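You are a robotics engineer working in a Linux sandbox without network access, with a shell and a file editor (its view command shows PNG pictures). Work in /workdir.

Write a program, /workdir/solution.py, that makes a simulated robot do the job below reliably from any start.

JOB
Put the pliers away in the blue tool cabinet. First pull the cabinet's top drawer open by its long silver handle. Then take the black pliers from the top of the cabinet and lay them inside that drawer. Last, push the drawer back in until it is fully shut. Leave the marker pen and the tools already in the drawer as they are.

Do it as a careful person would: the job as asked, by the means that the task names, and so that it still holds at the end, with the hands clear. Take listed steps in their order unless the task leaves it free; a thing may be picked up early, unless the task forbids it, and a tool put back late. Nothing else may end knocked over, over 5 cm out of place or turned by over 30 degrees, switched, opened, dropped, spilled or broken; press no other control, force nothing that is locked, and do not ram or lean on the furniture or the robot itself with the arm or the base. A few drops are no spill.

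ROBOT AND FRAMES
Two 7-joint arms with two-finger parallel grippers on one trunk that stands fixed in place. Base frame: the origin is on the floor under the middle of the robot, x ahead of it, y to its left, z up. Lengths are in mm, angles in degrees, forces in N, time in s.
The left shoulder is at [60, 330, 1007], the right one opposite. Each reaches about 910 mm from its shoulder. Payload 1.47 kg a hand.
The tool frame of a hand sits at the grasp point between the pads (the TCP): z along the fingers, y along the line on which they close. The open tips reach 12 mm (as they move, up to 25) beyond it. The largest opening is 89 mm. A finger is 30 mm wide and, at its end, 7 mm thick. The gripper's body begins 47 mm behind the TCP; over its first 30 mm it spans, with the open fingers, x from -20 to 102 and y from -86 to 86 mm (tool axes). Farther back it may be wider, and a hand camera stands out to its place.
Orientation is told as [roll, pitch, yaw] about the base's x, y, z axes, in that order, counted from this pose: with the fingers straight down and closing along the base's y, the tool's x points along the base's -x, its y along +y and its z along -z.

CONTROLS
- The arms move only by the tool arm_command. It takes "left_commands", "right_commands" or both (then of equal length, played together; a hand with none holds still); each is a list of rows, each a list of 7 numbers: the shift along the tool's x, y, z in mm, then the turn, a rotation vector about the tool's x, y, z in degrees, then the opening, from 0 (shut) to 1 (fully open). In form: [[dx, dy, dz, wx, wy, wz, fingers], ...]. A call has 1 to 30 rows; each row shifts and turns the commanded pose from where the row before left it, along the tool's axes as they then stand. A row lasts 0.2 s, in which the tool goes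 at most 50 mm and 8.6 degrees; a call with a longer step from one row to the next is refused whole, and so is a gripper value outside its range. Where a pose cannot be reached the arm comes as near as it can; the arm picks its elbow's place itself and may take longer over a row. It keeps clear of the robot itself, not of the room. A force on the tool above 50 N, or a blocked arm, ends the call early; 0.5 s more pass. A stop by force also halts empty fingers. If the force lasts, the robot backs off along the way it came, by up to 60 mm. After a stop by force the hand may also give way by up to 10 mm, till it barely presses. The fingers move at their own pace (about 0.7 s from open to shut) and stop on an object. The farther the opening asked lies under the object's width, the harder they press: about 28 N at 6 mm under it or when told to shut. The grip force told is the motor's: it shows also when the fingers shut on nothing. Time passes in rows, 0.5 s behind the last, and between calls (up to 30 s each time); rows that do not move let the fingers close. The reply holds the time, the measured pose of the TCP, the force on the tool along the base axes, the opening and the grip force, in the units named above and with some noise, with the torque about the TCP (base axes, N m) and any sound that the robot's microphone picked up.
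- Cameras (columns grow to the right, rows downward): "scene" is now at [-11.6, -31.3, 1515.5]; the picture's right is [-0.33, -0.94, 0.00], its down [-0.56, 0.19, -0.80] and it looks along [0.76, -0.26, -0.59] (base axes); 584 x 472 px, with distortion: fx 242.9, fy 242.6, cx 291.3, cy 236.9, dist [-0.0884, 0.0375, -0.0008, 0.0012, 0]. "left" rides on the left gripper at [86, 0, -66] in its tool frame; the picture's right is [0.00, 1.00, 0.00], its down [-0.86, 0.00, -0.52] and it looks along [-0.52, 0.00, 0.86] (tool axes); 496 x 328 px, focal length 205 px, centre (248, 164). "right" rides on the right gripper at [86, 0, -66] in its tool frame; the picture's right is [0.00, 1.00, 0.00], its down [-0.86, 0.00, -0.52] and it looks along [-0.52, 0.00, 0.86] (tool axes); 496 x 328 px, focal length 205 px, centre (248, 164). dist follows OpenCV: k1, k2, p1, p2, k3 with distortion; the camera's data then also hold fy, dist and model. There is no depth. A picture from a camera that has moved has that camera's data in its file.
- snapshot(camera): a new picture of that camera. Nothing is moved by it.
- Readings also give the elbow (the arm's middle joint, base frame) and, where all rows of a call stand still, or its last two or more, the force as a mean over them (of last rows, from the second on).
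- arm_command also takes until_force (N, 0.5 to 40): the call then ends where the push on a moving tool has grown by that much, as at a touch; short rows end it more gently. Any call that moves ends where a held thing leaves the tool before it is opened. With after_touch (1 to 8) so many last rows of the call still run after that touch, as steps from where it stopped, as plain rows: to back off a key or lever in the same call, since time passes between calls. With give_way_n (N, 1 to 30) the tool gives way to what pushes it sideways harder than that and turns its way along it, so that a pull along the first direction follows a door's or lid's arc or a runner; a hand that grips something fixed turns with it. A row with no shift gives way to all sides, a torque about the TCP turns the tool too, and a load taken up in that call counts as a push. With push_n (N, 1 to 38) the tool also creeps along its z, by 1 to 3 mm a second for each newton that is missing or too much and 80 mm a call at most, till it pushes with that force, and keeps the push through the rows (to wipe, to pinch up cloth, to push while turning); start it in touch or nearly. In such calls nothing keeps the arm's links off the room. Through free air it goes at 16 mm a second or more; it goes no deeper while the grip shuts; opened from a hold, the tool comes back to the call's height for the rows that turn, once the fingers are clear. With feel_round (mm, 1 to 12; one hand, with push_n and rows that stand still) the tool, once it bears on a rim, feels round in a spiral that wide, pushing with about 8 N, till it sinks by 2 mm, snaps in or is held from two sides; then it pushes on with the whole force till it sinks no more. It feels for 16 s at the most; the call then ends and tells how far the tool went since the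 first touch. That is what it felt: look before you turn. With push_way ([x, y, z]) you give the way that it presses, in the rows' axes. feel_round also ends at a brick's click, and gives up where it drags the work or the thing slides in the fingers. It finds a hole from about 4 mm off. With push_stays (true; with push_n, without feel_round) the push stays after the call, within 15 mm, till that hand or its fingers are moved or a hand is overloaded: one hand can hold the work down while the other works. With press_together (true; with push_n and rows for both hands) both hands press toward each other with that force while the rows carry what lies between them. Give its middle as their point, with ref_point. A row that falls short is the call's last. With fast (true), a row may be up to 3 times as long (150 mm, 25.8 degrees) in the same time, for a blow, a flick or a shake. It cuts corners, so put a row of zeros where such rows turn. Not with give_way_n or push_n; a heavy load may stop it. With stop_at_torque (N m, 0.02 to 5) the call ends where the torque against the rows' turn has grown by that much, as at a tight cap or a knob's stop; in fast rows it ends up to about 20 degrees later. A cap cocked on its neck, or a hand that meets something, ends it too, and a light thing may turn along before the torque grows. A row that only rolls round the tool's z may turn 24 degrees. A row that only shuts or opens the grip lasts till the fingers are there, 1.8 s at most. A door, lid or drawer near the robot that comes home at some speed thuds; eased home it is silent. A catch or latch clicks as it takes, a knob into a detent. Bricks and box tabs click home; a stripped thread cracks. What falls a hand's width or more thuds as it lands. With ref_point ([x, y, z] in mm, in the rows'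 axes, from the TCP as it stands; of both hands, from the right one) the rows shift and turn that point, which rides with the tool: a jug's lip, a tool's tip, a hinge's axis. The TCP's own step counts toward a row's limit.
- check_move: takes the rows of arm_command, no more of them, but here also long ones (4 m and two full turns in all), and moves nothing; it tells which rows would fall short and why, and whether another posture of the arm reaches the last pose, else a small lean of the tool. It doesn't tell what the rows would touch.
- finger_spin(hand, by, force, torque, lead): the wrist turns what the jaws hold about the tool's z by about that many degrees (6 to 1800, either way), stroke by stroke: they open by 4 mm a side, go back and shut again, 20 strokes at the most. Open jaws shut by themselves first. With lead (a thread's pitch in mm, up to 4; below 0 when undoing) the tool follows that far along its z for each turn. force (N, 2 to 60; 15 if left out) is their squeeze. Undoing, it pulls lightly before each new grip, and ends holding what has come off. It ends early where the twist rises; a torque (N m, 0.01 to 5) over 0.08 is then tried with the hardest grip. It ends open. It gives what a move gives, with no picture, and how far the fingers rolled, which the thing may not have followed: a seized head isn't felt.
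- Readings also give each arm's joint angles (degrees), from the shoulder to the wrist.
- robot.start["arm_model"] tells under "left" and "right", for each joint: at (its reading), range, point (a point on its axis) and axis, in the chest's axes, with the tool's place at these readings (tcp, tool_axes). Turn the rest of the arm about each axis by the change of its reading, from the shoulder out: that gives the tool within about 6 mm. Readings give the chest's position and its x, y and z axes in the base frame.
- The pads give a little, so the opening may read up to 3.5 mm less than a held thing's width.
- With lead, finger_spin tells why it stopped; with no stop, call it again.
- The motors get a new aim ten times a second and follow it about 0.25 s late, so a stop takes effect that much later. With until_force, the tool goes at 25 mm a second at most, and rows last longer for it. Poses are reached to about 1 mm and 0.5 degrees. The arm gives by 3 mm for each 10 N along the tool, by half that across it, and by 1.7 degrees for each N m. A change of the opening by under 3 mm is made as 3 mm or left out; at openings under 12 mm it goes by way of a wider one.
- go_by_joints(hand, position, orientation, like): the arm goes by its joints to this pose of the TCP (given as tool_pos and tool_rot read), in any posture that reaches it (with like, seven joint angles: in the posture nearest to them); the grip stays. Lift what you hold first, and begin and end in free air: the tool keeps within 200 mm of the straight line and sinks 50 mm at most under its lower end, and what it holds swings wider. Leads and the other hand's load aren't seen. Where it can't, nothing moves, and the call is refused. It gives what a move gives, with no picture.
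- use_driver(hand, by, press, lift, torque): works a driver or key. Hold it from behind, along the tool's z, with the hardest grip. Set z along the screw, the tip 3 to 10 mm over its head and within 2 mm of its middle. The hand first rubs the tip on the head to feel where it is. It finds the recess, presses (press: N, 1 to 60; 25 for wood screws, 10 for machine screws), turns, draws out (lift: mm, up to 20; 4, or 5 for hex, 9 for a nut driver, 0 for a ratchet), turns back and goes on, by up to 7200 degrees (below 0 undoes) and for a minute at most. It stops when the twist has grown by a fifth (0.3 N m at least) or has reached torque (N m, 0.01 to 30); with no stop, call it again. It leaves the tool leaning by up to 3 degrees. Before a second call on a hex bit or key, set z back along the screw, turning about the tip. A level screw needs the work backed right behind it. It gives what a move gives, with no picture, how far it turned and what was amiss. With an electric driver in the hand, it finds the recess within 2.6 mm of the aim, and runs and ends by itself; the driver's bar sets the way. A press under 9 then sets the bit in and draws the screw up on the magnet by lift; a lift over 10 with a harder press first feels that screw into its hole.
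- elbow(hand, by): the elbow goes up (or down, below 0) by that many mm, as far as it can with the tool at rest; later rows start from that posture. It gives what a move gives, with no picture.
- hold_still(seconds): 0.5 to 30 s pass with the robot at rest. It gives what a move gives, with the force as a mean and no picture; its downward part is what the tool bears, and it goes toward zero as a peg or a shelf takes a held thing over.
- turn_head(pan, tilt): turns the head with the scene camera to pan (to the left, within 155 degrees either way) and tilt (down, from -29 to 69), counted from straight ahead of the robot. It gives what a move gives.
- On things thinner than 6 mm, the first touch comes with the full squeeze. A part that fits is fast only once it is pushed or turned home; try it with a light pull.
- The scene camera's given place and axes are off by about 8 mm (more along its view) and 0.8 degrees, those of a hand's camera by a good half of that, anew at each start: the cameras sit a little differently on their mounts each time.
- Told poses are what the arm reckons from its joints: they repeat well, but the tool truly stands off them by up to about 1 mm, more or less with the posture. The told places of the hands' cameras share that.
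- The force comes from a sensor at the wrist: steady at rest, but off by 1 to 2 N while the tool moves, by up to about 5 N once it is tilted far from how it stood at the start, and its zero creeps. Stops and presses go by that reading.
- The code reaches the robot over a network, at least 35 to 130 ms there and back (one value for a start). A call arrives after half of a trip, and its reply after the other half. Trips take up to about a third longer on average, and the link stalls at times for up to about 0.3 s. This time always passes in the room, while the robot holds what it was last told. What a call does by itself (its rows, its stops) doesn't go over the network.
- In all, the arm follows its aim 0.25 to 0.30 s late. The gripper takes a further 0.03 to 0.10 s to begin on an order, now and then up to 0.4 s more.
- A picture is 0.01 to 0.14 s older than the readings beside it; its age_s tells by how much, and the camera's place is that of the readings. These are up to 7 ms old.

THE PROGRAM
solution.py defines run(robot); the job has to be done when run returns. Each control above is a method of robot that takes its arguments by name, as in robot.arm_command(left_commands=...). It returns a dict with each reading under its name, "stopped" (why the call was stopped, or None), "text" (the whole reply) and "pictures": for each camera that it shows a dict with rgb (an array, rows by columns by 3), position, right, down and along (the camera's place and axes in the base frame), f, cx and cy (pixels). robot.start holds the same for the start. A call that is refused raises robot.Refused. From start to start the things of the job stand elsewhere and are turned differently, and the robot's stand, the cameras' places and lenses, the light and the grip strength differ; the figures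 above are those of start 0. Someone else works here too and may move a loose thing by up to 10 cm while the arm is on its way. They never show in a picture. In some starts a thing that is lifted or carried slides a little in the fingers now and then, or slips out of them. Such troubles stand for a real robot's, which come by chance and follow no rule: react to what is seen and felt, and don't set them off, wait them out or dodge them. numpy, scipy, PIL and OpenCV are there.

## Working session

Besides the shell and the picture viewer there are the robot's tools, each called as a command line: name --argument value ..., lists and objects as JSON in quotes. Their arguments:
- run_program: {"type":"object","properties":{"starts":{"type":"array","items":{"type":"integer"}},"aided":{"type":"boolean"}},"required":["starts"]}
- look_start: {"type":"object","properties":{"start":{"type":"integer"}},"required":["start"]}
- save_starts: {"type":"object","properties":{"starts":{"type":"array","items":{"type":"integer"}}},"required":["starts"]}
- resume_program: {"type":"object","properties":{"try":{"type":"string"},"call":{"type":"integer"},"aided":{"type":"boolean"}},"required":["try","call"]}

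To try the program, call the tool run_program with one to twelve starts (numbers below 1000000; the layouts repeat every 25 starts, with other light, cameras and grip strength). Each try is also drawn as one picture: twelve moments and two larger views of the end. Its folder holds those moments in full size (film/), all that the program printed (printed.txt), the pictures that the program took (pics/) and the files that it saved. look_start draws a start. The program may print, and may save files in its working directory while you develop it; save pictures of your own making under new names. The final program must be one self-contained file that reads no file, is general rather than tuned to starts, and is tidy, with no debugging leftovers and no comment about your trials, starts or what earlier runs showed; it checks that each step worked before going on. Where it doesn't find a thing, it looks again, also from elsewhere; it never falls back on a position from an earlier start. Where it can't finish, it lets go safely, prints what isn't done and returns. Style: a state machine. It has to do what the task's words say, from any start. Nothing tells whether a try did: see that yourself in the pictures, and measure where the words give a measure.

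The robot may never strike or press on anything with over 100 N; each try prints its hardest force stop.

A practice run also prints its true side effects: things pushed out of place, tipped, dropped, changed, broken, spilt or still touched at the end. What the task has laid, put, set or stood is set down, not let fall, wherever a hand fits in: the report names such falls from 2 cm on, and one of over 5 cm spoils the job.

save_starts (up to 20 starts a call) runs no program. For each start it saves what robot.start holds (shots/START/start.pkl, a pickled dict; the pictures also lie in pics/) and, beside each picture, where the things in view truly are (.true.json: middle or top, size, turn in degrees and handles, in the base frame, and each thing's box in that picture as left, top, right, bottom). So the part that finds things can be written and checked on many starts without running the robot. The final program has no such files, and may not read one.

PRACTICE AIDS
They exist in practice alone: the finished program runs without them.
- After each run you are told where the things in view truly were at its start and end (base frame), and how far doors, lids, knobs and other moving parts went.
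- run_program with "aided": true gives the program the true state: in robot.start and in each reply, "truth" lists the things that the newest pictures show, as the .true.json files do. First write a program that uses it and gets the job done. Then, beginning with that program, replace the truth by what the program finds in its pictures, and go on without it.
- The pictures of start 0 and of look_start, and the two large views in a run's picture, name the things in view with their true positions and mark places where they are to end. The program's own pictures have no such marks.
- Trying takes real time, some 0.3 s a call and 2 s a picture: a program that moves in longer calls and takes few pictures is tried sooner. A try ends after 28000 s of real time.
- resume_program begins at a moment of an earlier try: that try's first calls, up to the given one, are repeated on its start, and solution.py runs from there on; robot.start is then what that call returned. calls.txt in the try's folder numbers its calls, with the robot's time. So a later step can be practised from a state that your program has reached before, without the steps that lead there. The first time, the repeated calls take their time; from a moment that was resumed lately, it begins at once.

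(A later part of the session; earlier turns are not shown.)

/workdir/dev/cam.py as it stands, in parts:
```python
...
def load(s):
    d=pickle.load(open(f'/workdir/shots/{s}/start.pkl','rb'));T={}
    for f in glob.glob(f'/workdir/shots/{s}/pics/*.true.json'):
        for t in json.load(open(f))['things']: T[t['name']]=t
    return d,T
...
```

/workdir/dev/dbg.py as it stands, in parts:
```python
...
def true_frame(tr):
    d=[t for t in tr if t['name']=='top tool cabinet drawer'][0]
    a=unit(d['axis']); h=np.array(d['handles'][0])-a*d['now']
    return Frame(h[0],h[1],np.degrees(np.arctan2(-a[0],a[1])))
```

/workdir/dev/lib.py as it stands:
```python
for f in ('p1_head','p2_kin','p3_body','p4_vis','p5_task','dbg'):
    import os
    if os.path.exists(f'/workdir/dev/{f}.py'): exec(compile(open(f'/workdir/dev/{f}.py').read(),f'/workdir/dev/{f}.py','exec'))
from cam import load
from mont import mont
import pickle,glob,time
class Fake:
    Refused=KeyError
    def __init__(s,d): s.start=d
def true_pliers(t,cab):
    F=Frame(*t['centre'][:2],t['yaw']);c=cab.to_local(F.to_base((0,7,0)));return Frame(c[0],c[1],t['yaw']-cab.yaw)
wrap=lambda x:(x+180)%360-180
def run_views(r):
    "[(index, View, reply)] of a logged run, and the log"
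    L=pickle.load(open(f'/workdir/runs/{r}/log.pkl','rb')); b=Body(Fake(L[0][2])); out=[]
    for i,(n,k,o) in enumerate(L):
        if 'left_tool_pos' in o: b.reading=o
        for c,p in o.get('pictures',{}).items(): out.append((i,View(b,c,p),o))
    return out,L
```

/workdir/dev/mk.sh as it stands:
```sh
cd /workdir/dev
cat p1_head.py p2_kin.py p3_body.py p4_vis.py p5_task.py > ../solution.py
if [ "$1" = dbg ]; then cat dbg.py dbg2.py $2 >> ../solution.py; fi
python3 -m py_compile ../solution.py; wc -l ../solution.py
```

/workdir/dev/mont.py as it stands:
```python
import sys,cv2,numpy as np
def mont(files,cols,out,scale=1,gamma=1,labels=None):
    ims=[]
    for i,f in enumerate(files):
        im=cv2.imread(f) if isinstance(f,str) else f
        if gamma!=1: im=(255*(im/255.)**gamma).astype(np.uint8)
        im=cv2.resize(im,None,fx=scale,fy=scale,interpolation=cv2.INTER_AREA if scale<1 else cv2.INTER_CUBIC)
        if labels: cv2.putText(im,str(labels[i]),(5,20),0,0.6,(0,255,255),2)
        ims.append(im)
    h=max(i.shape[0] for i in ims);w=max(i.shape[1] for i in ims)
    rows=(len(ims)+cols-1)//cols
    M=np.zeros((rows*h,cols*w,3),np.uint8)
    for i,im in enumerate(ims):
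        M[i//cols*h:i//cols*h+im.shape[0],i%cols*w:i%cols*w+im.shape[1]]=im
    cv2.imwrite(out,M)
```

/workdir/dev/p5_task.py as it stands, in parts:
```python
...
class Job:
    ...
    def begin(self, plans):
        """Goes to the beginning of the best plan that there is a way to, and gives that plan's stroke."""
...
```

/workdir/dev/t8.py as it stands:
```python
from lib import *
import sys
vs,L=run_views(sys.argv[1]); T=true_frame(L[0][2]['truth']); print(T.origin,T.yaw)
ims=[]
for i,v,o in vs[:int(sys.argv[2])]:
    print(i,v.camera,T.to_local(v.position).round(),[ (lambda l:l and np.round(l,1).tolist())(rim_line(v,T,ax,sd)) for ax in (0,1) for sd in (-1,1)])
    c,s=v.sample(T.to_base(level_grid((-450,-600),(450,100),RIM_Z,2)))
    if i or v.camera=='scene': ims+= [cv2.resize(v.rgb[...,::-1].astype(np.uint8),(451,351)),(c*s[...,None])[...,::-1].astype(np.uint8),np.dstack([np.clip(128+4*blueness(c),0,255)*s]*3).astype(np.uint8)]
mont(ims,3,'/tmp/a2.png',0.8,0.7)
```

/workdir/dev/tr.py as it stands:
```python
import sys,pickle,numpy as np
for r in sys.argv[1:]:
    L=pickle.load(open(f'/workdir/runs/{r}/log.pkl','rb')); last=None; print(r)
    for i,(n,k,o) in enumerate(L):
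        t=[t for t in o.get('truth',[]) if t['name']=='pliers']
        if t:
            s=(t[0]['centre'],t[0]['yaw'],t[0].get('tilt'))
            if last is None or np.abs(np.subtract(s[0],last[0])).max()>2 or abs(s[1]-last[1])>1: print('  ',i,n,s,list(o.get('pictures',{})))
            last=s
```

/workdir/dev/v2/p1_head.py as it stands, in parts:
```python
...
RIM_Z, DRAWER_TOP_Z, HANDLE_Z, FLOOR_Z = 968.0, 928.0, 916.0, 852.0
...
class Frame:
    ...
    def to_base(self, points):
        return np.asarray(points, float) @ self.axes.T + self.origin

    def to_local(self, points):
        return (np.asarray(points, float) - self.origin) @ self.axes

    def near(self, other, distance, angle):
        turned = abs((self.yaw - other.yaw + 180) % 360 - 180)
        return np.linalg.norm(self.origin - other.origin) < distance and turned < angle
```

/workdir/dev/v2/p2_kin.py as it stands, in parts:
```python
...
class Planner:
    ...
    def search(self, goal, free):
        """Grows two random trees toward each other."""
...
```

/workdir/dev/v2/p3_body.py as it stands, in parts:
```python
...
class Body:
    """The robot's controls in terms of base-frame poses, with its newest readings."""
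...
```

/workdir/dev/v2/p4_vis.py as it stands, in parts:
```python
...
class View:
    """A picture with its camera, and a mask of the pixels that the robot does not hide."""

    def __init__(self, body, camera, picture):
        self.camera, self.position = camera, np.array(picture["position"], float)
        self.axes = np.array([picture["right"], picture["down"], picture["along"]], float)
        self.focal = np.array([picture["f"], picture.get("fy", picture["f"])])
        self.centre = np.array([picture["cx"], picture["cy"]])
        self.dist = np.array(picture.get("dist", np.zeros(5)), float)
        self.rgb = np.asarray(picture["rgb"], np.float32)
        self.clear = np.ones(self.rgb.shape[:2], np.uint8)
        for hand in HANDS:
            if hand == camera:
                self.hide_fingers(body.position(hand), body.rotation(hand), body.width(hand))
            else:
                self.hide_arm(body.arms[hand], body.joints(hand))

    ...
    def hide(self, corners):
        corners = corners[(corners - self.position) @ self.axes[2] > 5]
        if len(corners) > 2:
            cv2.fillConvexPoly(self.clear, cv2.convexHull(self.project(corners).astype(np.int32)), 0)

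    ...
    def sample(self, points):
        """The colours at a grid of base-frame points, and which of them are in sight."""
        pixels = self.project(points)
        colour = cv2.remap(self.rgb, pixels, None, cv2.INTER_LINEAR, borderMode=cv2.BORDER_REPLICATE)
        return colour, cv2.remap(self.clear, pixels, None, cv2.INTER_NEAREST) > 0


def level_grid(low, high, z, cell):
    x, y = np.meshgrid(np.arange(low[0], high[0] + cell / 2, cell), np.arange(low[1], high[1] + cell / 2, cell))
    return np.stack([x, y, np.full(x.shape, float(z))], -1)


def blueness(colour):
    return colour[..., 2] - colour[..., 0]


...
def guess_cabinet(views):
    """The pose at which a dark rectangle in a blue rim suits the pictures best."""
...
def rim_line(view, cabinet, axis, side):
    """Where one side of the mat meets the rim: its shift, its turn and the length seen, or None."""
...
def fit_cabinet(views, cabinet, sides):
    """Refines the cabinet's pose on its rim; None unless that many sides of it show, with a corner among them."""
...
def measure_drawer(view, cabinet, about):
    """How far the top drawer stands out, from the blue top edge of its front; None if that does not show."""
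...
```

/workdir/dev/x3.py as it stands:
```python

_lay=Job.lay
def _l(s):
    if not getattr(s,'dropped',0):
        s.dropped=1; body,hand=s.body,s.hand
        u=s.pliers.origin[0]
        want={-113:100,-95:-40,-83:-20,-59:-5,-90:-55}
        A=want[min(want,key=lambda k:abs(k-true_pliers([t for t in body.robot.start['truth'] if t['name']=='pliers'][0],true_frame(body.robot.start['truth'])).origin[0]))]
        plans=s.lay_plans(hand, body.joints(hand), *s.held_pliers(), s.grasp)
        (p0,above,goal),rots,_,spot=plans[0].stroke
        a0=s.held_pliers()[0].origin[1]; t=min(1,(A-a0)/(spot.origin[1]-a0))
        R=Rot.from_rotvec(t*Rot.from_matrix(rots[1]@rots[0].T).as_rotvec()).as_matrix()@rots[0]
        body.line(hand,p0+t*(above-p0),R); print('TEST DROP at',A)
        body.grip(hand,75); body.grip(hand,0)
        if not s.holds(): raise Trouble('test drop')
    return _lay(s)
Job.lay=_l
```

View /tmp/a2.png

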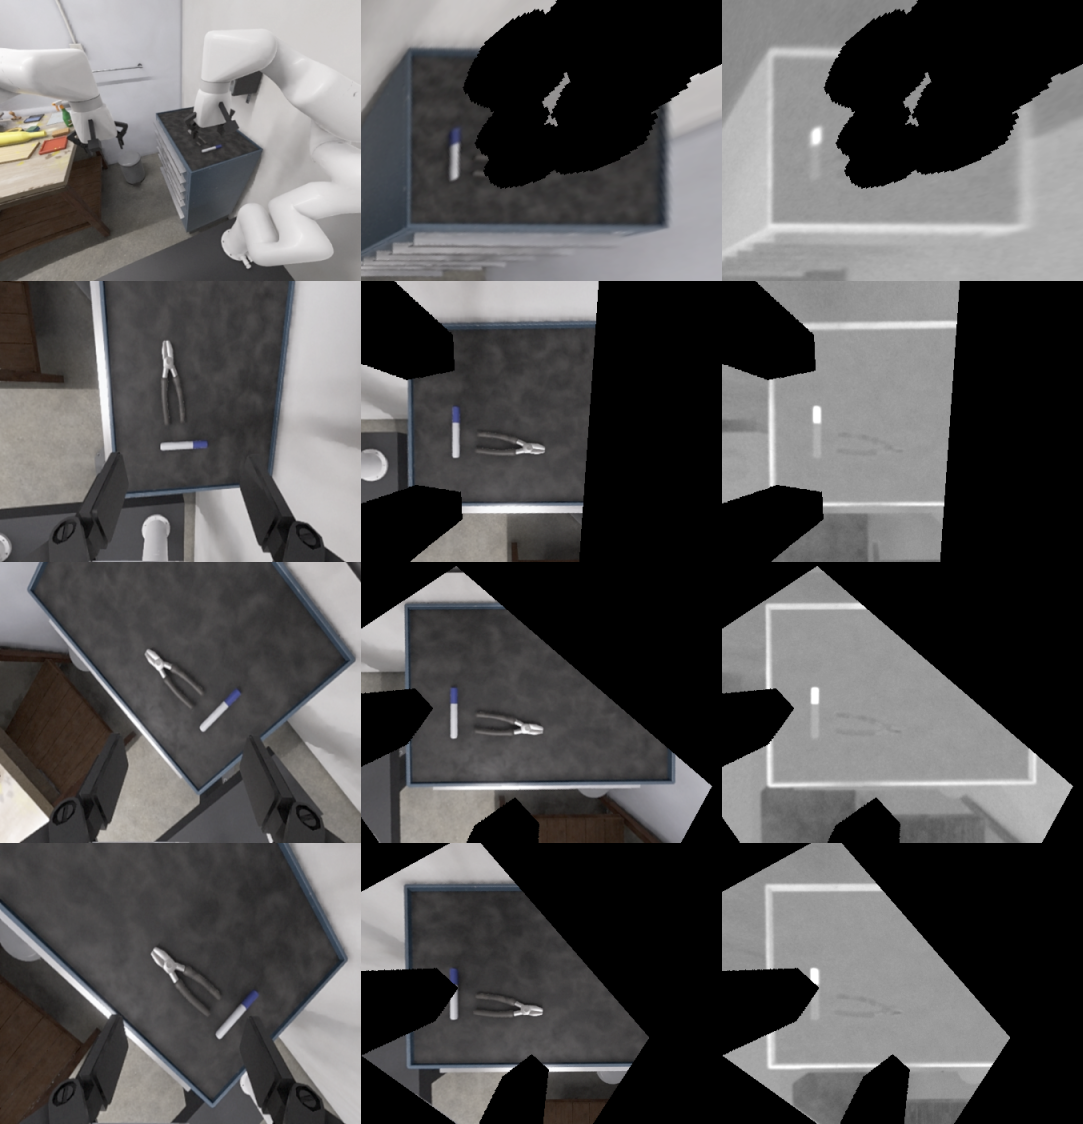

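save_starts --starts '[40,41,43,44,45,46,47,48,49,50,51,52,53,54,55,56,57,58,59,60]'

```text
shots/40: start.pkl, pics/000_scene.true.json, pics/000_right.true.json, pics/000_left.true.json
shots/41: start.pkl, pics/000_scene.true.json, pics/000_right.true.json, pics/000_left.true.json
shots/43: start.pkl, pics/000_scene.true.json, pics/000_right.true.json, pics/000_left.true.json
shots/44: start.pkl, pics/000_scene.true.json, pics/000_right.true.json, pics/000_left.true.json
shots/45: start.pkl, pics/000_scene.true.json, pics/000_right.true.json, pics/000_left.true.json
shots/46: start.pkl, pics/000_scene.true.json, pics/000_right.true.json, pics/000_left.true.json
shots/47: start.pkl, pics/000_scene.true.json, pics/000_right.true.json, pics/000_left.true.json
shots/48: start.pkl, pics/000_scene.true.json, pics/000_right.true.json, pics/000_left.true.json
shots/49: start.pkl, pics/000_scene.true.json, pics/000_right.true.json, pics/000_left.true.json
shots/50: start.pkl, pics/000_scene.true.json, pics/000_right.true.json, pics/000_left.true.json
shots/51: start.pkl, pics/000_scene.true.json, pics/000_right.true.json, pics/000_left.true.json
shots/52: start.pkl, pics/000_scene.true.json, pics/000_right.true.json, pics/000_left.true.json
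shots/53: start.pkl, pics/000_scene.true.json, pics/000_right.true.json, pics/000_left.true.json
shots/54: start.pkl, pics/000_scene.true.json, pics/000_right.true.json, pics/000_left.true.json
shots/55: start.pkl, pics/000_scene.true.json, pics/000_right.true.json, pics/000_left.true.json
shots/56: start.pkl, pics/000_scene.true.json, pics/000_right.true.json, pics/000_left.true.json
shots/57: start.pkl, pics/000_scene.true.json, pics/000_right.true.json, pics/000_left.true.json
shots/58: start.pkl, pics/000_scene.true.json, pics/000_right.true.json, pics/000_left.true.json
shots/59: start.pkl, pics/000_scene.true.json, pics/000_right.true.json, pics/000_left.true.json
shots/60: start.pkl, pics/000_scene.true.json, pics/000_right.true.json, pics/000_left.true.json
```

save_starts --starts '[61,62,63,64,65,66,67,68,69,70,71,72,73,74,80,81,105,106,130,131]'

```text
shots/61: start.pkl, pics/000_scene.true.json, pics/000_right.true.json, pics/000_left.true.json
shots/62: start.pkl, pics/000_scene.true.json, pics/000_right.true.json, pics/000_left.true.json
shots/63: start.pkl, pics/000_scene.true.json, pics/000_right.true.json, pics/000_left.true.json
shots/64: start.pkl, pics/000_scene.true.json, pics/000_right.true.json, pics/000_left.true.json
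shots/65: start.pkl, pics/000_scene.true.json, pics/000_right.true.json, pics/000_left.true.json
shots/66: start.pkl, pics/000_scene.true.json, pics/000_right.true.json, pics/000_left.true.json
shots/67: start.pkl, pics/000_scene.true.json, pics/000_right.true.json, pics/000_left.true.json
shots/68: start.pkl, pics/000_scene.true.json, pics/000_right.true.json, pics/000_left.true.json
shots/69: start.pkl, pics/000_scene.true.json, pics/000_right.true.json, pics/000_left.true.json
shots/70: start.pkl, pics/000_scene.true.json, pics/000_right.true.json, pics/000_left.true.json
shots/71: start.pkl, pics/000_scene.true.json, pics/000_right.true.json, pics/000_left.true.json
shots/72: start.pkl, pics/000_scene.true.json, pics/000_right.true.json, pics/000_left.true.json
shots/73: start.pkl, pics/000_scene.true.json, pics/000_right.true.json, pics/000_left.true.json
shots/74: start.pkl, pics/000_scene.true.json, pics/000_right.true.json, pics/000_left.true.json
shots/80: start.pkl, pics/000_scene.true.json, pics/000_right.true.json, pics/000_left.true.json
shots/81: start.pkl, pics/000_scene.true.json, pics/000_right.true.json, pics/000_left.true.json
shots/105: start.pkl, pics/000_scene.true.json, pics/000_right.true.json, pics/000_left.true.json
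shots/106: start.pkl, pics/000_scene.true.json, pics/000_right.true.json, pics/000_left.true.json
shots/130: start.pkl, pics/000_scene.true.json, pics/000_right.true.json, pics/000_left.true.json
shots/131: start.pkl, pics/000_scene.true.json, pics/000_right.true.json, pics/000_left.true.json
```

```bash
cd /workdir/dev && cat cam.py | head -20; cat > t9.py <<'E'
from lib import *
import sys
for s in sorted(map(int,os.listdir('/workdir/shots'))):
    d,T=load(s); b=Body(Fake(d)); T=true_frame(T.values()); views=[View(b,c,p) for c,p in d['pictures'].items()]
    g=guess_cabinet(views); f=fit_cabinet(views,g,3)
    e=lambda F:F and (*T.to_local(F.origin)[:2].round().tolist(),round(wrap(F.yaw-T.yaw),1))
    if f is None or not f.near(T,14,1.2) or not g.near(T,24,3): print(s,e(g),e(f))
E
time python3 t9.py
```

```text
import numpy as np, cv2, pickle, json, glob
def ray(p,uv):
    uv=np.asarray(uv,float).reshape(-1,1,2)
    K=np.array([[p['f'],0,p['cx']],[0,p.get('fy',p['f']),p['cy']],[0,0,1]])
    n=cv2.undistortPoints(uv,K,np.array(p.get('dist',np.zeros(5)),float)).reshape(-1,2)
    d=n[:,:1]*p['right']+n[:,1:]*p['down']+p['along']
    return d/np.linalg.norm(d,axis=1,keepdims=True)
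def proj(p,X):
    X=np.asarray(X,float)-p['position']
    z=X@p['along'];zz=np.where(z>1,z,np.nan);x=X@p['right']/zz;y=X@p['down']/zz
    if 'dist' in p:
        k1,k2,p1,p2,k3=p['dist'];r=x*x+y*y;g=1+k1*r+k2*r*r+k3*r**3
        x,y=x*g+2*p1*x*y+p2*(r+2*x*x),y*g+p1*(r+2*y*y)+2*p2*x*y
    return np.stack([p['f']*x+p['cx'],p.get('fy',p['f'])*y+p['cy']],-1)
def tri(obs):
    A=np.zeros((3,3));b=np.zeros(3)
    for p,uv in obs:
        d=ray(p,uv)[0];M=np.eye(3)-np.outer(d,d);A+=M;b+=M@p['position']
    X=np.linalg.solve(A,b)
    return X,[np.round(proj(p,X)-uv,1) for p,uv in obs]
6 (-6.0, 7.0, np.float64(1.0)) None
8 (-14.0, -2.0, np.float64(0.0)) (-19.0, -1.0, np.float64(-0.1))
32 (-36.0, 8.0, np.float64(0.0)) (-44.0, 5.0, np.float64(-0.2))
33 (-5.0, 6.0, np.float64(-2.0)) (-19.0, 2.0, np.float64(-0.3))
35 (-52.0, 0.0, np.float64(0.0)) (-61.0, -3.0, np.float64(-0.2))
43 (17.0, -12.0, np.float64(-1.0)) (15.0, -9.0, np.float64(-0.2))
58 (-71.0, 14.0, np.float64(2.0)) (-83.0, 1.0, np.float64(-0.0))
64 (-20.0, 20.0, np.float64(0.0)) (4.0, 21.0, np.float64(-0.6))
65 (-61.0, 16.0, np.float64(2.0)) (-66.0, -3.0, np.float64(0.2))
81 (-0.0, -10.0, np.float64(1.0)) None
130 (-31.0, 5.0, np.float64(1.0)) (-16.0, 5.0, np.float64(-0.1))
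real	2m13.828s
user	2m12.818s
sys	0m0.844s
```

```bash
cd /workdir/dev && cat > t10.py <<'E'
from lib import *
ims=[]
for s in (32,35,58,65):
    d,T=load(s); b=Body(Fake(d)); T=true_frame(T.values()); views=[View(b,c,p) for c,p in d['pictures'].items()]
    f=fit_cabinet(views,guess_cabinet(views),3)
    for view in views:
        print(s,view.camera,[ (lambda l:l and np.round(l).tolist())(rim_line(view,F,0,sd)) for F in (T,f) for sd in (-1,1)])
    for view in views[:2]:
        colour,seen=view.sample(T.to_base(level_grid((-520,-600),(450,100),RIM_Z,3)))
        white = np.percentile(view.rgb.mean(-1), 90)
        blue = np.clip((blueness(colour) / (colour.mean(-1) + 0.15 * white) - 0.1) / 0.2, 0, 1)
        dark = np.clip((0.45 - colour.mean(-1) / white) / 0.15, 0, 1) * (1 - blue)
        ims+=[(colour*seen[...,None])[...,::-1].astype(np.uint8),(np.dstack([blue,dark,dark*0+.3])*seen[...,None]*255).astype(np.uint8)]
mont(ims,4,'/tmp/a2.png',0.9,0.8)
E
python3 t10.py
```

```text
32 scene [[7.0, 0.0, 379.0], None, None, None]
32 right [[-6.0, -1.0, 379.0], None, None, [-0.0, -0.0, 211.0]]
32 left [None, None, None, None]
35 scene [[-16.0, -0.0, 421.0], None, None, [0.0, -0.0, 229.0]]
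35 right [[1.0, 0.0, 319.0], None, None, None]
35 left [None, None, None, None]
58 scene [None, None, None, [4.0, -2.0, 209.0]]
58 right [[0.0, -0.0, 379.0], None, [-2.0, -0.0, 159.0], None]
58 left [None, None, None, None]
65 scene [[-16.0, -0.0, 359.0], None, None, None]
65 right [[-3.0, 1.0, 393.0], None, None, None]
65 left [None, None, None, None]
```

View /tmp/a2.png

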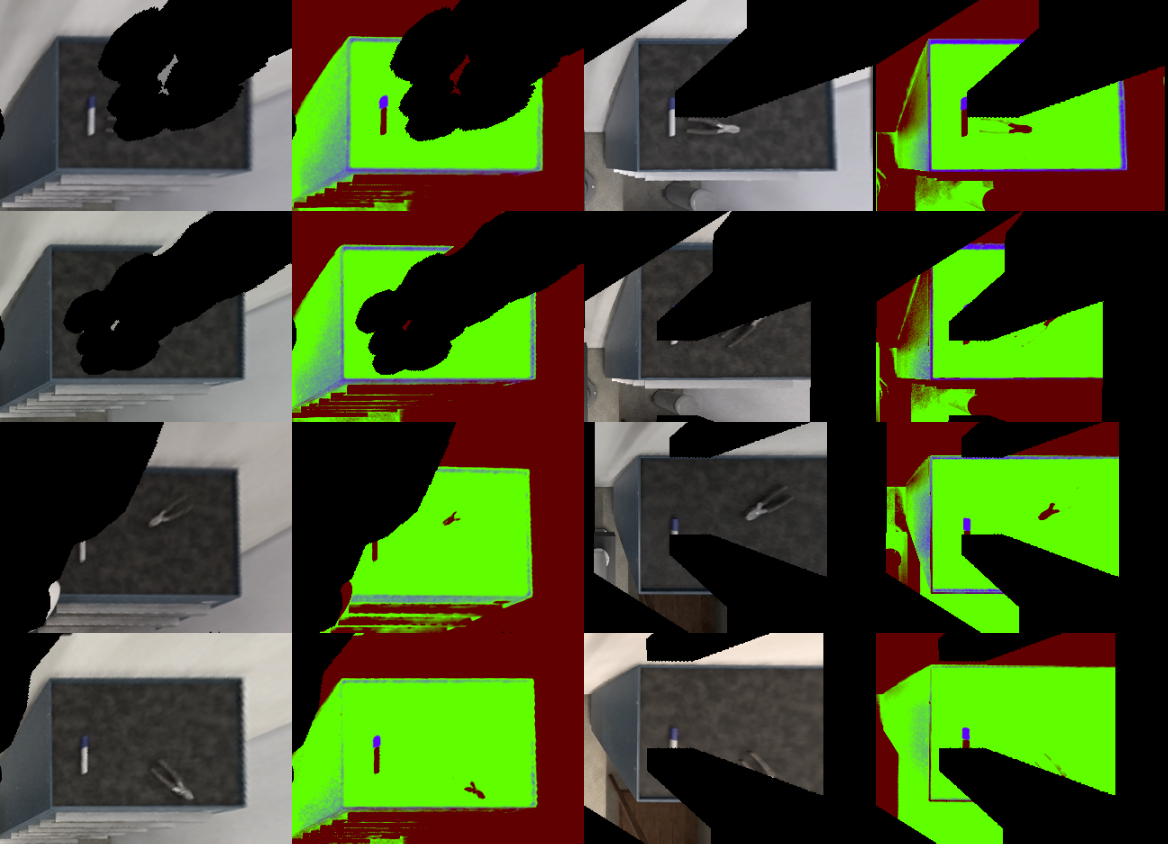

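```bash
cd /workdir/dev && cat > t11.py <<'E'
from lib import *
R={c:[] for c in('scene','right','left')}
for s in sorted(map(int,os.listdir('/workdir/shots'))):
    d,T=load(s); b=Body(Fake(d)); T=true_frame(T.values()); views=[View(b,c,p) for c,p in d['pictures'].items()]
    for v in views:
        white=np.percentile(v.rgb.mean(-1),90)
        hue=lambda c:blueness(c)/(c.mean(-1)+4)
        c,se=v.sample(T.to_base(level_grid((-290,-440),(290,-80),RIM_Z,4)))
        if se.sum()<1500: continue
        mat=np.median(hue(c)[se]); lum=np.percentile(c.mean(-1)[se],90)/white
        c,se=v.sample(T.to_base(level_grid((-290,-70),(290,-10),RIM_Z,2))); ok=se.all(0)
        rim=np.median(hue(c).max(0)[ok]) if ok.sum()>20 else np.nan
        g=level_grid((-450,800),(-60,950),0,4); c,se=v.sample(T.to_base(np.dstack([g[...,2]-341,g[...,0],g[...,1]])))
        side=np.percentile(hue(c)[se],25) if se.sum()>300 and T.to_local(v.position)[0]<-400 else np.nan
        h=hue(v.rgb); L=v.rgb.mean(-1)
        R[v.camera].append((mat,rim-mat,side-mat,np.median(h)-mat,np.median(h[L>white])-mat,np.percentile(h,70)-mat,np.percentile(h,80)-mat,lum))
for c in R:
    print(c,len(R[c]),'mat rim side med bright p70 p80 lum'); print(np.nanpercentile(R[c],[0,5,50,95,100],axis=0).round(2))
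E
python3 t11.py
```

```text
scene 80 mat rim side med bright p70 p80 lum
[[-0.19  0.3   0.09 -0.02 -0.04 -0.01  0.03  0.15]
 [-0.13  0.31  0.12 -0.02 -0.03  0.01  0.03  0.17]
 [-0.03  0.33  0.23  0.01  0.02  0.03  0.06  0.19]
 [ 0.12  0.42  0.27  0.04  0.06  0.06  0.08  0.23]
 [ 0.16  0.46  0.27  0.05  0.08  0.07  0.09  0.7 ]]
right 74 mat rim side med bright p70 p80 lum
[[-0.21  0.31  0.08 -0.05 -0.06 -0.01  0.02  0.21]
 [-0.15  0.33  0.09 -0.03 -0.03  0.    0.02  0.22]
 [-0.02  0.37  0.13 -0.01  0.01  0.02  0.04  0.26]
 [ 0.15  0.76  0.37  0.01  0.04  0.03  0.06  0.44]
 [ 0.26  0.96  0.4   0.02  0.07  0.04  0.07  0.84]]
left 72 mat rim side med bright p70 p80 lum
[[-0.2   0.38  0.05 -0.05 -0.16  0.    0.03  0.21]
 [-0.16  0.41  0.06 -0.05 -0.12  0.01  0.05  0.23]
 [-0.03  0.46  0.1  -0.04 -0.07  0.02  0.06  0.27]
 [ 0.1   0.49  0.14 -0.    0.02  0.05  0.08  0.65]
 [ 0.15  0.49  0.15  0.01  0.08  0.07  0.09  1.14]]
```

```bash
cd /workdir/dev && python3 - <<'E'
s=open('p4_vis.py').read()
s=s.replace('''    """A picture with its camera, and a mask of the pixels that the robot does not hide."""''','''    """A picture rid of its colour cast, with its camera and a mask of the pixels that the robot does not hide."""''')
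s=s.replace('''        self.rgb = np.asarray(picture["rgb"], np.float32)
''','''        rgb = np.asarray(picture["rgb"], np.float32)
        self.rgb = rgb / np.median((rgb + 1) / (rgb.mean(-1, keepdims=True) + 1), axis=(0, 1))
''')
s=s.replace("(colour.mean(-1) + 0.15 * white) - 0.1) / 0.2, 0, 1)","(colour.mean(-1) + 0.05 * white) - 0.06) / 0.12, 0, 1)")
open('p4_vis.py','w').write(s)
E
cat > t12.py <<'E'
from lib import *
import re
for d in sorted(glob.glob('/workdir/runs/01[2-9]*')):
    txt=open(d+'/out.txt').read(); vs,L=run_views(d[14:]); T=true_frame([t for n,k,o in L for t in o.get('truth',[])])
    e=lambda F:F and (*T.to_local(F.origin)[:2].round().tolist(),round(float(wrap(F.yaw-T.yaw)),1))
    i=int(re.search(r'# begin.*\n(?:.* arm .*\n)?\s+(\d+) snap',txt).group(1))
    views=[v for j,v,o in vs if j<=i]; g=guess_cabinet(views[:-1]); f=fit_cabinet(views,g,3)
    m=re.search(r'(\d+) snap \w+\n# measure_drawer (\S+) (\S+)',txt); v=[v for j,v,o in vs if j==int(m.group(1))][0]
    print(d[14:],e(g),e(f),e(guess_cabinet(views[-1:])),round(float(m.group(2))),m.group(3),measure_drawer(v,f,float(m.group(2))),flush=True)
E
export OMP_NUM_THREADS=1 OPENBLAS_NUM_THREADS=1; (python3 t12.py > /tmp/t12.txt 2>&1 &); python3 t9.py; sleep 20; cat /tmp/t12.txt
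```

```text
6 (9.0, 1.0, np.float64(-1.0)) None
8 (-13.0, -2.0, np.float64(-2.0)) (-18.0, -1.0, np.float64(-0.2))
31 (-12.0, 1.0, np.float64(1.0)) None
33 (3.0, -2.0, np.float64(-2.0)) (-20.0, 2.0, np.float64(-0.3))
43 (17.0, -12.0, np.float64(-1.0)) (17.0, -9.0, np.float64(-0.2))
64 (-3.0, 20.0, np.float64(-2.0)) (3.0, 21.0, np.float64(-0.5))
68 (40.0, -0.0, np.float64(-1.0)) (28.0, 2.0, np.float64(-0.0))
81 (43.0, -33.0, np.float64(-1.0)) None
130 (-5.0, -0.0, np.float64(-1.0)) (-15.0, 4.0, np.float64(-0.1))
012_start12 (-4.0, -2.0, 0.0) (-6.0, 1.0, 0.3) (12.0, -2.0, 0.0) 311 312.57067961568464 314.57067961568464
012_start13 (-4.0, 0.0, 0.0) (1.0, -0.0, -0.5) (21.0, -0.0, -2.0) 309 314.71166564841724 312.71166564841724
012_start14 (4.0, -4.0, 0.0) (2.0, -0.0, -0.4) (21.0, -4.0, -2.0) 311 310.3152692447101 310.3152692447101
012_start15 (4.0, 8.0, 0.0) (3.0, 2.0, 0.7) (12.0, 0.0, 0.0) 311 300.78645832832683 302.78645832832683
012_start16 (4.0, -4.0, 0.0) (3.0, 1.0, -0.3) (12.0, 4.0, 0.0) 312 309.2127282817797 309.2127282817797
012_start17 (-4.0, 0.0, 0.0) (1.0, 1.0, 0.2) (12.0, 0.0, 0.0) 312 311.1758111226262 311.1758111226262
012_start18 (12.0, -6.0, -1.0) (6.0, 4.0, -0.2) (3.0, 5.0, 1.0) 311 314.83048480783606 310.83048480783606
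012_start23 (-14.0, 0.0, 1.0) (2.0, 1.0, 0.4) (12.0, -5.0, -1.0) 312 309.13437059313856 309.13437059313856
012_start6 (-3.0, 1.0, -1.0) (-6.0, 0.0, 0.2) (20.0, -10.0, -1.0) 313 314.8656333469968 314.8656333469968
012_start7 (4.0, 8.0, 0.0) (9.0, 1.0, -0.3) (21.0, -0.0, -2.0) 311 306.2421870861086 304.2421870861086
013_start19 (-20.0, 8.0, 0.0) (-4.0, 2.0, 0.1) (4.0, 0.0, 0.0) 312 313.11405913766134 313.11405913766134
013_start20 (3.0, -2.0, 2.0) (2.0, -0.0, -0.3) (4.0, 6.0, 0.0) 311 316.00728738292736 316.00728738292736
013_start21 (4.0, 8.0, 0.0) (5.0, 4.0, 0.0) (4.0, 0.0, 0.0) 311 310.9013502263813 306.9013502263813
013_start22 (-4.0, 4.0, 0.0) (1.0, 4.0, 0.2) (12.0, 4.0, 0.0) 311 306.7040251384588 304.7040251384588
013_start24 (-4.0, 4.0, 0.0) (-3.0, 1.0, -0.2) (29.0, 12.0, -2.0) 310 303.9971446260399 301.9971446260399
013_start25 (2.0, 0.0, 0.0) (8.0, 7.0, -0.1) (10.0, 8.0, 0.0) 312 311.2122511816044 305.2122511816044
013_start26 (-4.0, 10.0, 0.0) (4.0, -0.0, 0.0) (4.0, -6.0, 0.0) 311 310.64589046877495 312.64589046877495
013_start27 (-4.0, 10.0, 0.0) (-0.0, 4.0, 0.3) (12.0, 2.0, 0.0) 312 309.39019009882634 307.39019009882634
013_start28 (-4.0, -2.0, 0.0) (1.0, -3.0, 0.2) (12.0, 6.0, 0.0) 311 306.55921227820136 312.55921227820136
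013_start29 (-4.0, -2.0, 0.0) (1.0, 1.0, -0.4) (4.0, 6.0, 0.0) 312 317.1525215397777 315.1525215397777
013_start30 (0.0, -6.0, -1.0) (3.0, 3.0, -0.1) (23.0, 5.0, -1.0) 309 312.2474432540288 310.2474432540288
013_start42 (-4.0, -8.0, 0.0) (-1.0, -1.0, -0.4) (29.0, -0.0, -2.0) 310 307.83213361216445 309.83213361216445
014_start4 (4.0, 6.0, 0.0) (-2.0, 2.0, 0.5) (-5.0, -2.0, 2.0) 312 307.92138675604707 309.92138675604707
014_start5 (12.0, -6.0, -1.0) (3.0, 1.0, -0.2) (6.0, -0.0, -1.0) 312 317.7781077835481 317.7781077835481
014_start6 (9.0, 1.0, -1.0) (-6.0, 0.0, 0.2) (20.0, -10.0, -1.0) 312 313.11432101124933 313.11432101124933
015_start20 (3.0, -2.0, 2.0) (7.0, 0.0, -0.2) (4.0, 6.0, 0.0) 310 315.85127958491466 315.85127958491466
015_start22 (-4.0, 4.0, 0.0) (1.0, 4.0, 0.1) (12.0, 4.0, 0.0) 311 306.6170349609809 304.6170349609809
015_start26 (-4.0, 10.0, 0.0) (4.0, -0.0, 0.0) (12.0, -6.0, 0.0) 312 311.43850452385027 313.43850452385027
015_start28 (-4.0, -2.0, 0.0) (4.0, -3.0, 0.2) (12.0, 6.0, 0.0) 311 308.43991853283126 312.43991853283126
015_start32 (-4.0, 0.0, 0.0) (-1.0, 2.0, -0.3) (21.0, -8.0, -2.0) 308 307.7328315960995 305.7328315960995
```

```bash
cd /workdir/dev && python3 - <<'E'
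s=open('x3.py').read()
a=s.index("        want=");b=s.index("        plans=")
s=s[:a]+"        want={-113:100,-95:-40,-83:-25,-59:-5}\n        A=want[min(want,key=lambda k:abs(k-u))]\n"+s[b:]
open('x3.py','w').write(s)
E
sh mk.sh dbg x3.py
```

```text
1448 ../solution.py
```

run_program --starts '[26,28,32,22]' --aided true

```text
start 26: the program ran to its end; ended at 221 s after 104 calls; force stops 0; side effects: pliers was dropped, not set down; pliers was let fall 12 cm into its place; picture: runs/018_start26/film.png
truly, at the start (base frame, mm): top tool cabinet drawer middle [700.0, -417.0, 872.0], slid to 0.0 (shut 0.0, open 375.0); pliers middle [581.0, -463.0, 968.0], turned -60.0 degrees; marker cap middle [481.0, -515.0, 968.0], turned 0.0 degrees; marker middle [481.0, -463.0, 968.0], turned 0.0 degrees; bottom right fittings cabinet drawer middle [594.0, -664.0, 1282.0], slid to 0.0 (shut 0.0, open 125.0); top right fittings cabinet drawer middle [594.0, -664.0, 1363.0], slid to 0.0 (shut 0.0, open 125.0)
truly, at the end (base frame, mm): top tool cabinet drawer middle [700.0, -417.0, 872.0], slid to -0.0 (shut 0.0, open 375.0); pliers middle [596.0, -447.0, 860.0], turned -40.0 degrees; marker cap middle [481.0, -515.0, 968.0], turned 0.0 degrees; marker middle [481.0, -463.0, 968.0], turned 0.0 degrees; bottom right fittings cabinet drawer middle [594.0, -664.0, 1282.0], slid to 0.0 (shut 0.0, open 125.0)
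truly, parts that move: top tool cabinet drawer slides from 0 (shut) to 375 (open) mm: 0 at the start, 0 to 312.2 on the way, -0 at the end; bottom right fittings cabinet drawer slides from 0 (shut) to 125 (open) mm: 0 at the start, 0 to 0 on the way, 0 at the end; top right fittings cabinet drawer slides from 0 (shut) to 125 (open) mm: 0 at the start, 0 to 0 on the way, 0 at the end; bottom middle fittings cabinet drawer slides from 0 (shut) to 125 (open) mm: 0 at the start, 0 to 0 on the way, 0 at the end; top middle fittings cabinet drawer slides from 0 (shut) to 125 (open) mm: 0 at the start, 0 to 0 on the way, 0 at the end; bottom left fittings cabinet drawer slides from 0 (shut) to 125 (open) mm: 0 at the start, 0 to 0 on the way, 0 at the end; top left fittings cabinet drawer slides from 0 (shut) to 125 (open) mm: 0 at the start, 0 to 0 on the way, 0 at the end; second tool cabinet drawer slides from 0 (shut) to 375 (open) mm: 0 at the start, 0 to 0 on the way, 0 at the end
Trying to find the cabinet: its rim does not show from close by.
TEST DROP at 100
Trying to lay the pliers in the drawer: test drop.
The pliers are in the drawer and it is shut.

start 28: the program ran to its end; ended at 204 s after 93 calls; force stops 0; side effects: pliers was dropped, not set down; pliers was let fall 7 cm into its place; picture: runs/018_start28/film.png
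truly, at the start (base frame, mm): top tool cabinet drawer middle [700.0, -317.0, 872.0], slid to 0.0 (shut 0.0, open 375.0); pliers middle [600.0, -291.0, 968.0], turned -41.0 degrees; marker cap middle [481.0, -415.0, 968.0], turned 0.0 degrees; marker middle [481.0, -363.0, 968.0], turned 0.0 degrees; bottom right fittings cabinet drawer middle [594.0, -564.0, 1282.0], slid to 0.0 (shut 0.0, open 125.0); top right fittings cabinet drawer middle [594.0, -564.0, 1363.0], slid to 0.0 (shut 0.0, open 125.0)
truly, at the end (base frame, mm): top tool cabinet drawer middle [700.0, -317.0, 872.0], slid to -0.0 (shut 0.0, open 375.0); pliers middle [490.0, -440.0, 860.0], turned 14.0 degrees; marker cap middle [481.0, -415.0, 968.0], turned 0.0 degrees; bottom right fittings cabinet drawer middle [594.0, -564.0, 1282.0], slid to 0.0 (shut 0.0, open 125.0); marker middle [481.0, -363.0, 968.0], turned 0.0 degrees; top right fittings cabinet drawer middle [594.0, -564.0, 1363.0], slid to 0.0 (shut 0.0, open 125.0)
truly, parts that move: top tool cabinet drawer slides from 0 (shut) to 375 (open) mm: 0 at the start, 0 to 309.2 on the way, -0 at the end; bottom right fittings cabinet drawer slides from 0 (shut) to 125 (open) mm: 0 at the start, 0 to 0 on the way, 0 at the end; top right fittings cabinet drawer slides from 0 (shut) to 125 (open) mm: 0 at the start, 0 to 0 on the way, 0 at the end; bottom middle fittings cabinet drawer slides from 0 (shut) to 125 (open) mm: 0 at the start, 0 to 0 on the way, 0 at the end; top middle fittings cabinet drawer slides from 0 (shut) to 125 (open) mm: 0 at the start, 0 to 0 on the way, 0 at the end; bottom left fittings cabinet drawer slides from 0 (shut) to 125 (open) mm: 0 at the start, 0 to 0 on the way, 0 at the end; second tool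 cabinet drawer slides from 0 (shut) to 375 (open) mm: 0 at the start, 0 to 0 on the way, 0 at the end; top left fittings cabinet drawer slides from 0 (shut) to 125 (open) mm: 0 at the start, 0 to 0 on the way, 0 at the end
Trying to take the pliers: they do not lie between the fingers.
TEST DROP at -25
Trying to lay the pliers in the drawer: test drop.
The pliers are in the drawer and it is shut.

start 32: the program ran to its end; ended at 178 s after 78 calls; force stops 0; side effects: pliers was dropped, not set down; pliers was let fall 11 cm into its place; picture: runs/018_start32/film.png
truly, at the start (base frame, mm): top tool cabinet drawer middle [700.0, -367.0, 872.0], slid to 0.0 (shut 0.0, open 375.0); pliers middle [618.0, -396.0, 968.0], turned 7.0 degrees; marker middle [481.0, -413.0, 968.0], turned 0.0 degrees; marker cap middle [481.0, -465.0, 968.0], turned 0.0 degrees
truly, at the end (base frame, mm): top tool cabinet drawer middle [700.0, -367.0, 872.0], slid to -0.0 (shut 0.0, open 375.0); marker cap middle [481.0, -465.0, 968.0], turned 0.0 degrees; marker middle [481.0, -413.0, 968.0], turned 0.0 degrees; bottom right fittings cabinet drawer middle [594.0, -614.0, 1282.0], slid to 0.0 (shut 0.0, open 125.0); top right fittings cabinet drawer middle [594.0, -614.0, 1363.0], slid to 0.0 (shut 0.0, open 125.0)
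truly, parts that move: top tool cabinet drawer slides from 0 (shut) to 375 (open) mm: 0 at the start, 0 to 311.2 on the way, -0 at the end; bottom right fittings cabinet drawer slides from 0 (shut) to 125 (open) mm: 0 at the start, 0 to 0 on the way, 0 at the end; second tool cabinet drawer slides from 0 (shut) to 375 (open) mm: 0 at the start, 0 to 0 on the way, 0 at the end; third tool cabinet drawer slides from 0 (shut) to 375 (open) mm: 0 at the start, 0 to 0 on the way, 0 at the end; fourth tool cabinet drawer slides from 0 (shut) to 375 (open) mm: 0 at the start, 0 to 0 on the way, 0 at the end; top right fittings cabinet drawer slides from 0 (shut) to 125 (open) mm: 0 at the start, 0 to 0 on the way, 0 at the end
TEST DROP at -25
Trying to lay the pliers in the drawer: test drop.
The pliers are in the drawer and it is shut.

start 22: the program ran to its end; ended at 214 s after 98 calls; force stops 0; side effects: none; picture: runs/018_start22/film.png
truly, at the start (base frame, mm): top tool cabinet drawer middle [700.0, -267.0, 872.0], slid to 0.0 (shut 0.0, open 375.0); pliers middle [641.0, -336.0, 968.0], turned 18.0 degrees; marker middle [481.0, -313.0, 968.0], turned 0.0 degrees; marker cap middle [481.0, -365.0, 968.0], turned 0.0 degrees
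truly, at the end (base frame, mm): top tool cabinet drawer middle [700.0, -267.0, 872.0], slid to -0.0 (shut 0.0, open 375.0); bottom right fittings cabinet drawer middle [594.0, -514.0, 1282.0], slid to 0.0 (shut 0.0, open 125.0); marker cap middle [481.0, -365.0, 968.0], turned 0.0 degrees; top right fittings cabinet drawer middle [594.0, -514.0, 1363.0], slid to 0.0 (shut 0.0, open 125.0); marker middle [481.0, -313.0, 968.0], turned 0.0 degrees
truly, parts that move: top tool cabinet drawer slides from 0 (shut) to 375 (open) mm: 0 at the start, 0 to 311.1 on the way, -0 at the end; bottom right fittings cabinet drawer slides from 0 (shut) to 125 (open) mm: 0 at the start, 0 to 0 on the way, 0 at the end; second tool cabinet drawer slides from 0 (shut) to 375 (open) mm: 0 at the start, 0 to 0 on the way, 0 at the end; third tool cabinet drawer slides from 0 (shut) to 375 (open) mm: 0 at the start, 0 to 0 on the way, 0 at the end; fourth tool cabinet drawer slides from 0 (shut) to 375 (open) mm: 0 at the start, 0 to 0 on the way, 0 at the end; top right fittings cabinet drawer slides from 0 (shut) to 125 (open) mm: 0 at the start, 0 to 0 on the way, 0 at the end
TEST DROP at -5
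Trying to lay the pliers in the drawer: test drop.
The pliers are in the drawer and it is shut.
```

```bash
cd /workdir/dev && for s in 28 32 22; do grep -v '^ \|lay_plans\|begin' ../runs/018_start$s/out.txt | sed -n '/TEST/,$p' | cut -c1-90; python3 tr.py 018_start$s | tail -12; done; sed -n 1,14p ../runs/018_start26/out.txt | cut -c1-100;  python3 t8.py 018_start26 5
```

```text
TEST DROP at -25
Trying to lay the pliers in the drawer: test drop.
== find
# find_pliers (0.51, ([-197.0, 15.6], 1.1), 0, 959.0) (2.8s)
# find_pliers (0.83, ([-216.8, 18.3], 12.3), 1, 852.0) (2.4s)
== pick
== check
# find_pliers (0.83, ([-216.8, 18.3], 12.3), 1, 852.0) (2.2s)
== shut_drawer
# feel_handle -0.07486625240308342 (0.0s)
== finish
The pliers are in the drawer and it is shut.
018_start28
   0 start ([600.0, -291.0, 968.0], -41.0, 1) ['scene', 'right', 'left']
   40 arm_command ([640.0, -353.0, 968.0], 37.0, 1) []
   62 arm_command ([636.0, -342.0, 968.0], 35.0, 1) []
   63 arm_command ([634.0, -340.0, 968.0], 30.0, 1) []
   64 arm_command ([632.0, -340.0, 999.0], 30.0, 1) []
   65 arm_command ([575.0, -179.0, 1000.0], 52.0, 2) []
   66 arm_command ([490.0, -130.0, 860.0], 14.0, 179) []
   83 arm_command ([490.0, -440.0, 860.0], 14.0, 179) []
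TEST DROP at -25
Trying to lay the pliers in the drawer: test drop.
== find
# find_pliers (0.51, ([-225.0, -134.3], 279.1), 0, 959.0) (3.9s)
# find_pliers (0.79, ([-194.8, -10.4], 1.1), 1, 852.0) (3.0s)
== pick
== check
# find_pliers (0.79, ([-194.9, -10.4], 1.1), 1, 852.0) (3.0s)
== shut_drawer
# feel_handle -0.14455399024765825 (0.0s)
== finish
The pliers are in the drawer and it is shut.
018_start32
   0 start ([618.0, -396.0, 968.0], 7.0, 1) ['scene', 'right', 'left']
   48 arm_command ([618.0, -396.0, 1005.0], 7.0, 1) []
   49 arm_command ([582.0, -234.0, 1005.0], 40.0, 1) []
   50 arm_command ([500.0, -224.0, 860.0], 3.0, 1) []
   68 arm_command ([500.0, -522.0, 860.0], 3.0, 1) []
   69 arm_command ([500.0, -537.0, 860.0], 3.0, 1) []
TEST DROP at -5
Trying to lay the pliers in the drawer: test drop.
== find
# find_pliers (0.53, ([-230.5, -132.6], 276.8), 0, 959.0) (4.1s)
# find_pliers (0.81, ([-162.3, 53.4], 9.1), 1, 852.0) (3.1s)
== pick
# find_pliers (0.81, ([-160.6, 53.6], 9.7), 1, 852.0) (2.3s)
# match 0.81 0.94 ([-160.2, 53.2], 9.8) d 0.6 yaw 0.1
== lay
# lower -0.1 (0.0s)
== check
# find_pliers (0.79, ([-159.8, 58.7], 12.2), 1, 852.0) (3.0s)
== shut_drawer
# feel_handle 0.036285969429695086 (0.0s)
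== finish
The pliers are in the drawer and it is shut.
018_start22
   0 start ([641.0, -336.0, 968.0], 18.0, 1) ['scene', 'right', 'left']
   51 arm_command ([640.0, -334.0, 1005.0], 16.0, 1) []
   52 arm_command ([564.0, -112.0, 1005.0], 43.0, 1) []
   53 arm_command ([540.0, -46.0, 860.0], 11.0, 179) []
   69 arm_command ([539.0, -46.0, 860.0], 13.0, 179) []
   70 arm_command ([540.0, -46.0, 897.0], 13.0, 179) []
   74 arm_command ([540.0, -41.0, 868.0], 13.0, 179) []
   75 arm_command ([540.0, -40.0, 860.0], 13.0, 179) []
   89 arm_command ([541.0, -355.0, 860.0], 13.0, 179) []
== locate
   1 go_ l t 3.6 [318.0, 208.7, 1302.2] [1.8, -8.7, 22.0] F [-0.3, 0.4, 0.0] T [-0.06, -0.06, 0.0] w
   2 go_ l t 5.6 [263.8, 399.5, 1290.4] [0.3, -8.2, 43.4] F [-0.2, 0.8, 0.4] T [-0.13, -0.02, -0.01]
   3 go_ l t 6.7 [185.3, 546.2, 1206.3] [-0.3, 0.1, 59.9] F [-0.3, 0.0, -0.2] T [0.0, -0.05, 0.0] w 
   4 go_ r t 9.4 [405.4, -416.3, 1149.4] [9.9, -5.9, 135.4] F [-0.1, -0.1, 0.1] T [0.02, 0.0, 0.01] 
   5 go_ r t 10.7 [584.1, -457.6, 1254.7] [-8.4, 19.5, 132.1] F [-0.3, -0.2, -0.4] T [0.04, -0.09, 0
# begin (305, 1.9, 'right', None, 'cab', ([694.5, -248.9], 0.1), 0.0) (0.1s)
   6 snap right
Trying to find the cabinet: its rim does not show from close by.
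== locate
   7 go_ r t 15.0 [596.4, -432.2, 1254.7] [8.7, 19.8, -176.9] F [0.1, -0.4, -0.2] T [0.06, 0.0, 0.0]
# begin (331, 1.0, 'right', None, 'cab', ([694.8, -254.5], 0.0), 0.0) (0.0s)
   8 snap right
# find_pliers (0.89, ([-113.5, -206.0], 300.0), 1, 959.0) (2.5s)
[ 700. -254.    0.] -0.0
0 scene [-719.  222. 1503.] [[14.4, 0.0, 178.9], None, [14.1, 0.1, 466.0], [8.6, 0.0, 599.7]]
0 right [-578. -330. 1254.] [[-5.9, 0.2, 239.2], None, [-0.2, 0.1, 239.2], None]
0 left [-467.  266. 1319.] [None, None, None, [-5.1, -0.3, 138.6]]
6 right [ -82. -254. 1345.] [None, None, [-1.5, 0.2, 199.0], [-2.3, 0.1, 599.7]]
8 right [ -45. -164. 1345.] [[5.8, 0.2, 253.0], None, [2.9, 0.0, 339.4], [0.9, 0.0, 279.3]]
```

```bash
cd /workdir/dev && for s in 26; do grep -v '^ \|lay_plans\|begin' ../runs/018_start$s/out.txt | sed -n '/TEST/,$p' | cut -c1-90; python3 tr.py 018_start$s | tail -12; done; grep -H 'held thing left' ../runs/0*/out.txt | grep -v 018_ | sed -e 's/.*runs.//' -e 's/.out.txt://' | cut -c1-70
```

```text
TEST DROP at 100
Trying to lay the pliers in the drawer: test drop.
== find
# find_pliers (0.53, ([-280.9, -41.8], 130.5), 8, 959.0) (3.7s)
# find_pliers (0.68, ([-83.5, 159.1], 320.6), 24, 852.0) (2.9s)
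# find_pliers (0.48, ([-140.7, -464.4], 62.0), 0, 959.0) (2.7s)
# find_pliers (0.48, ([-251.6, 207.8], 234.9), 0, 852.0) (2.6s)
# find_pliers (0.5, ([-228.6, -135.0], 278.9), 0, 959.0) (3.1s)
# find_pliers (0.78, ([-81.6, 160.8], 320.8), 25, 852.0) (2.5s)
== pick
# find_pliers (0.72, ([-84.3, 157.8], 322.2), 24, 852.0) (2.2s)
# match 0.69 0.84 ([-84.8, 158.1], 321.7) d 0.6 yaw -0.5
== lay
# lower -0.2 (0.0s)
== check
# find_pliers (0.8, ([-110.0, 111.4], 318.9), 0, 852.0) (2.4s)
== shut_drawer
# feel_handle -0.07504201380886855 (0.0s)
== finish
The pliers are in the drawer and it is shut.
018_start26
   0 start ([581.0, -463.0, 968.0], -60.0, 1) ['scene', 'right', 'left']
   52 arm_command ([580.0, -463.0, 1006.0], -59.0, 1) []
   53 arm_command ([588.0, -176.0, 1005.0], -20.0, 0) []
   54 arm_command ([630.0, -81.0, 860.0], -49.0, 179) []
   73 arm_command ([621.0, -85.0, 860.0], -40.0, 179) []
   74 arm_command ([621.0, -85.0, 897.0], -40.0, 179) []
   75 go_by_joints ([609.0, -109.0, 897.0], -40.0, 179) []
   76 go_by_joints ([596.0, -133.0, 897.0], -40.0, 179) []
   77 arm_command ([596.0, -135.0, 869.0], -40.0, 179) []
   78 arm_command ([596.0, -134.0, 860.0], -40.0, 179) []
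   94 arm_command ([596.0, -447.0, 860.0], -40.0, 179) []
007_start10   50 go_ r t 90.2 [648.1, -277.7, 1024.7] [0.0, 16.2, 151.
007_start3   43 arm l t 83.0 [584.8, -271.5, 1028.0] [-0.4, 32.2, 139.
007_start3   57 go_ l t 111.0 [587.8, -236.1, 1026.0] [0.2, 32.0, 137.
007_start3   70 arm l t 137.7 [573.8, -245.7, 1026.7] [0.0, 24.2, 146.
007_start8   47 go_ r t 93.8 [659.0, -690.6, 1025.8] [0.0, 48.1, 148.4
007_start8   61 arm r t 122.5 [658.1, -690.3, 1025.7] [-0.2, 47.7, 149
007_start8   93 go_ r t 185.7 [668.5, -644.8, 1027.5] [6.1, 47.8, 172.
012_start16   52 go_ r t 115.5 [676.5, -166.4, 1024.7] [3.3, 15.7, -11
012_start17   52 arm r t 117.4 [633.1, -549.5, 1026.3] [-0.4, 48.2, -1
012_start17   74 arm r t 168.0 [709.7, -534.2, 1023.2] [0.1, 55.9, -16
013_start27   52 go_ r t 114.9 [648.9, -422.6, 1024.4] [0.1, 16.1, 143
013_start29   73 go_ r t 192.4 [857.5, -374.8, 1024.5] [0.1, 47.9, 143
013_start29   94 arm r t 239.3 [567.7, -44.7, 899.2] [0.1, 40.1, 98.9]
013_start29   135 arm r t 349.3 [569.4, -76.3, 914.9] [0.3, -7.9, -82.
```

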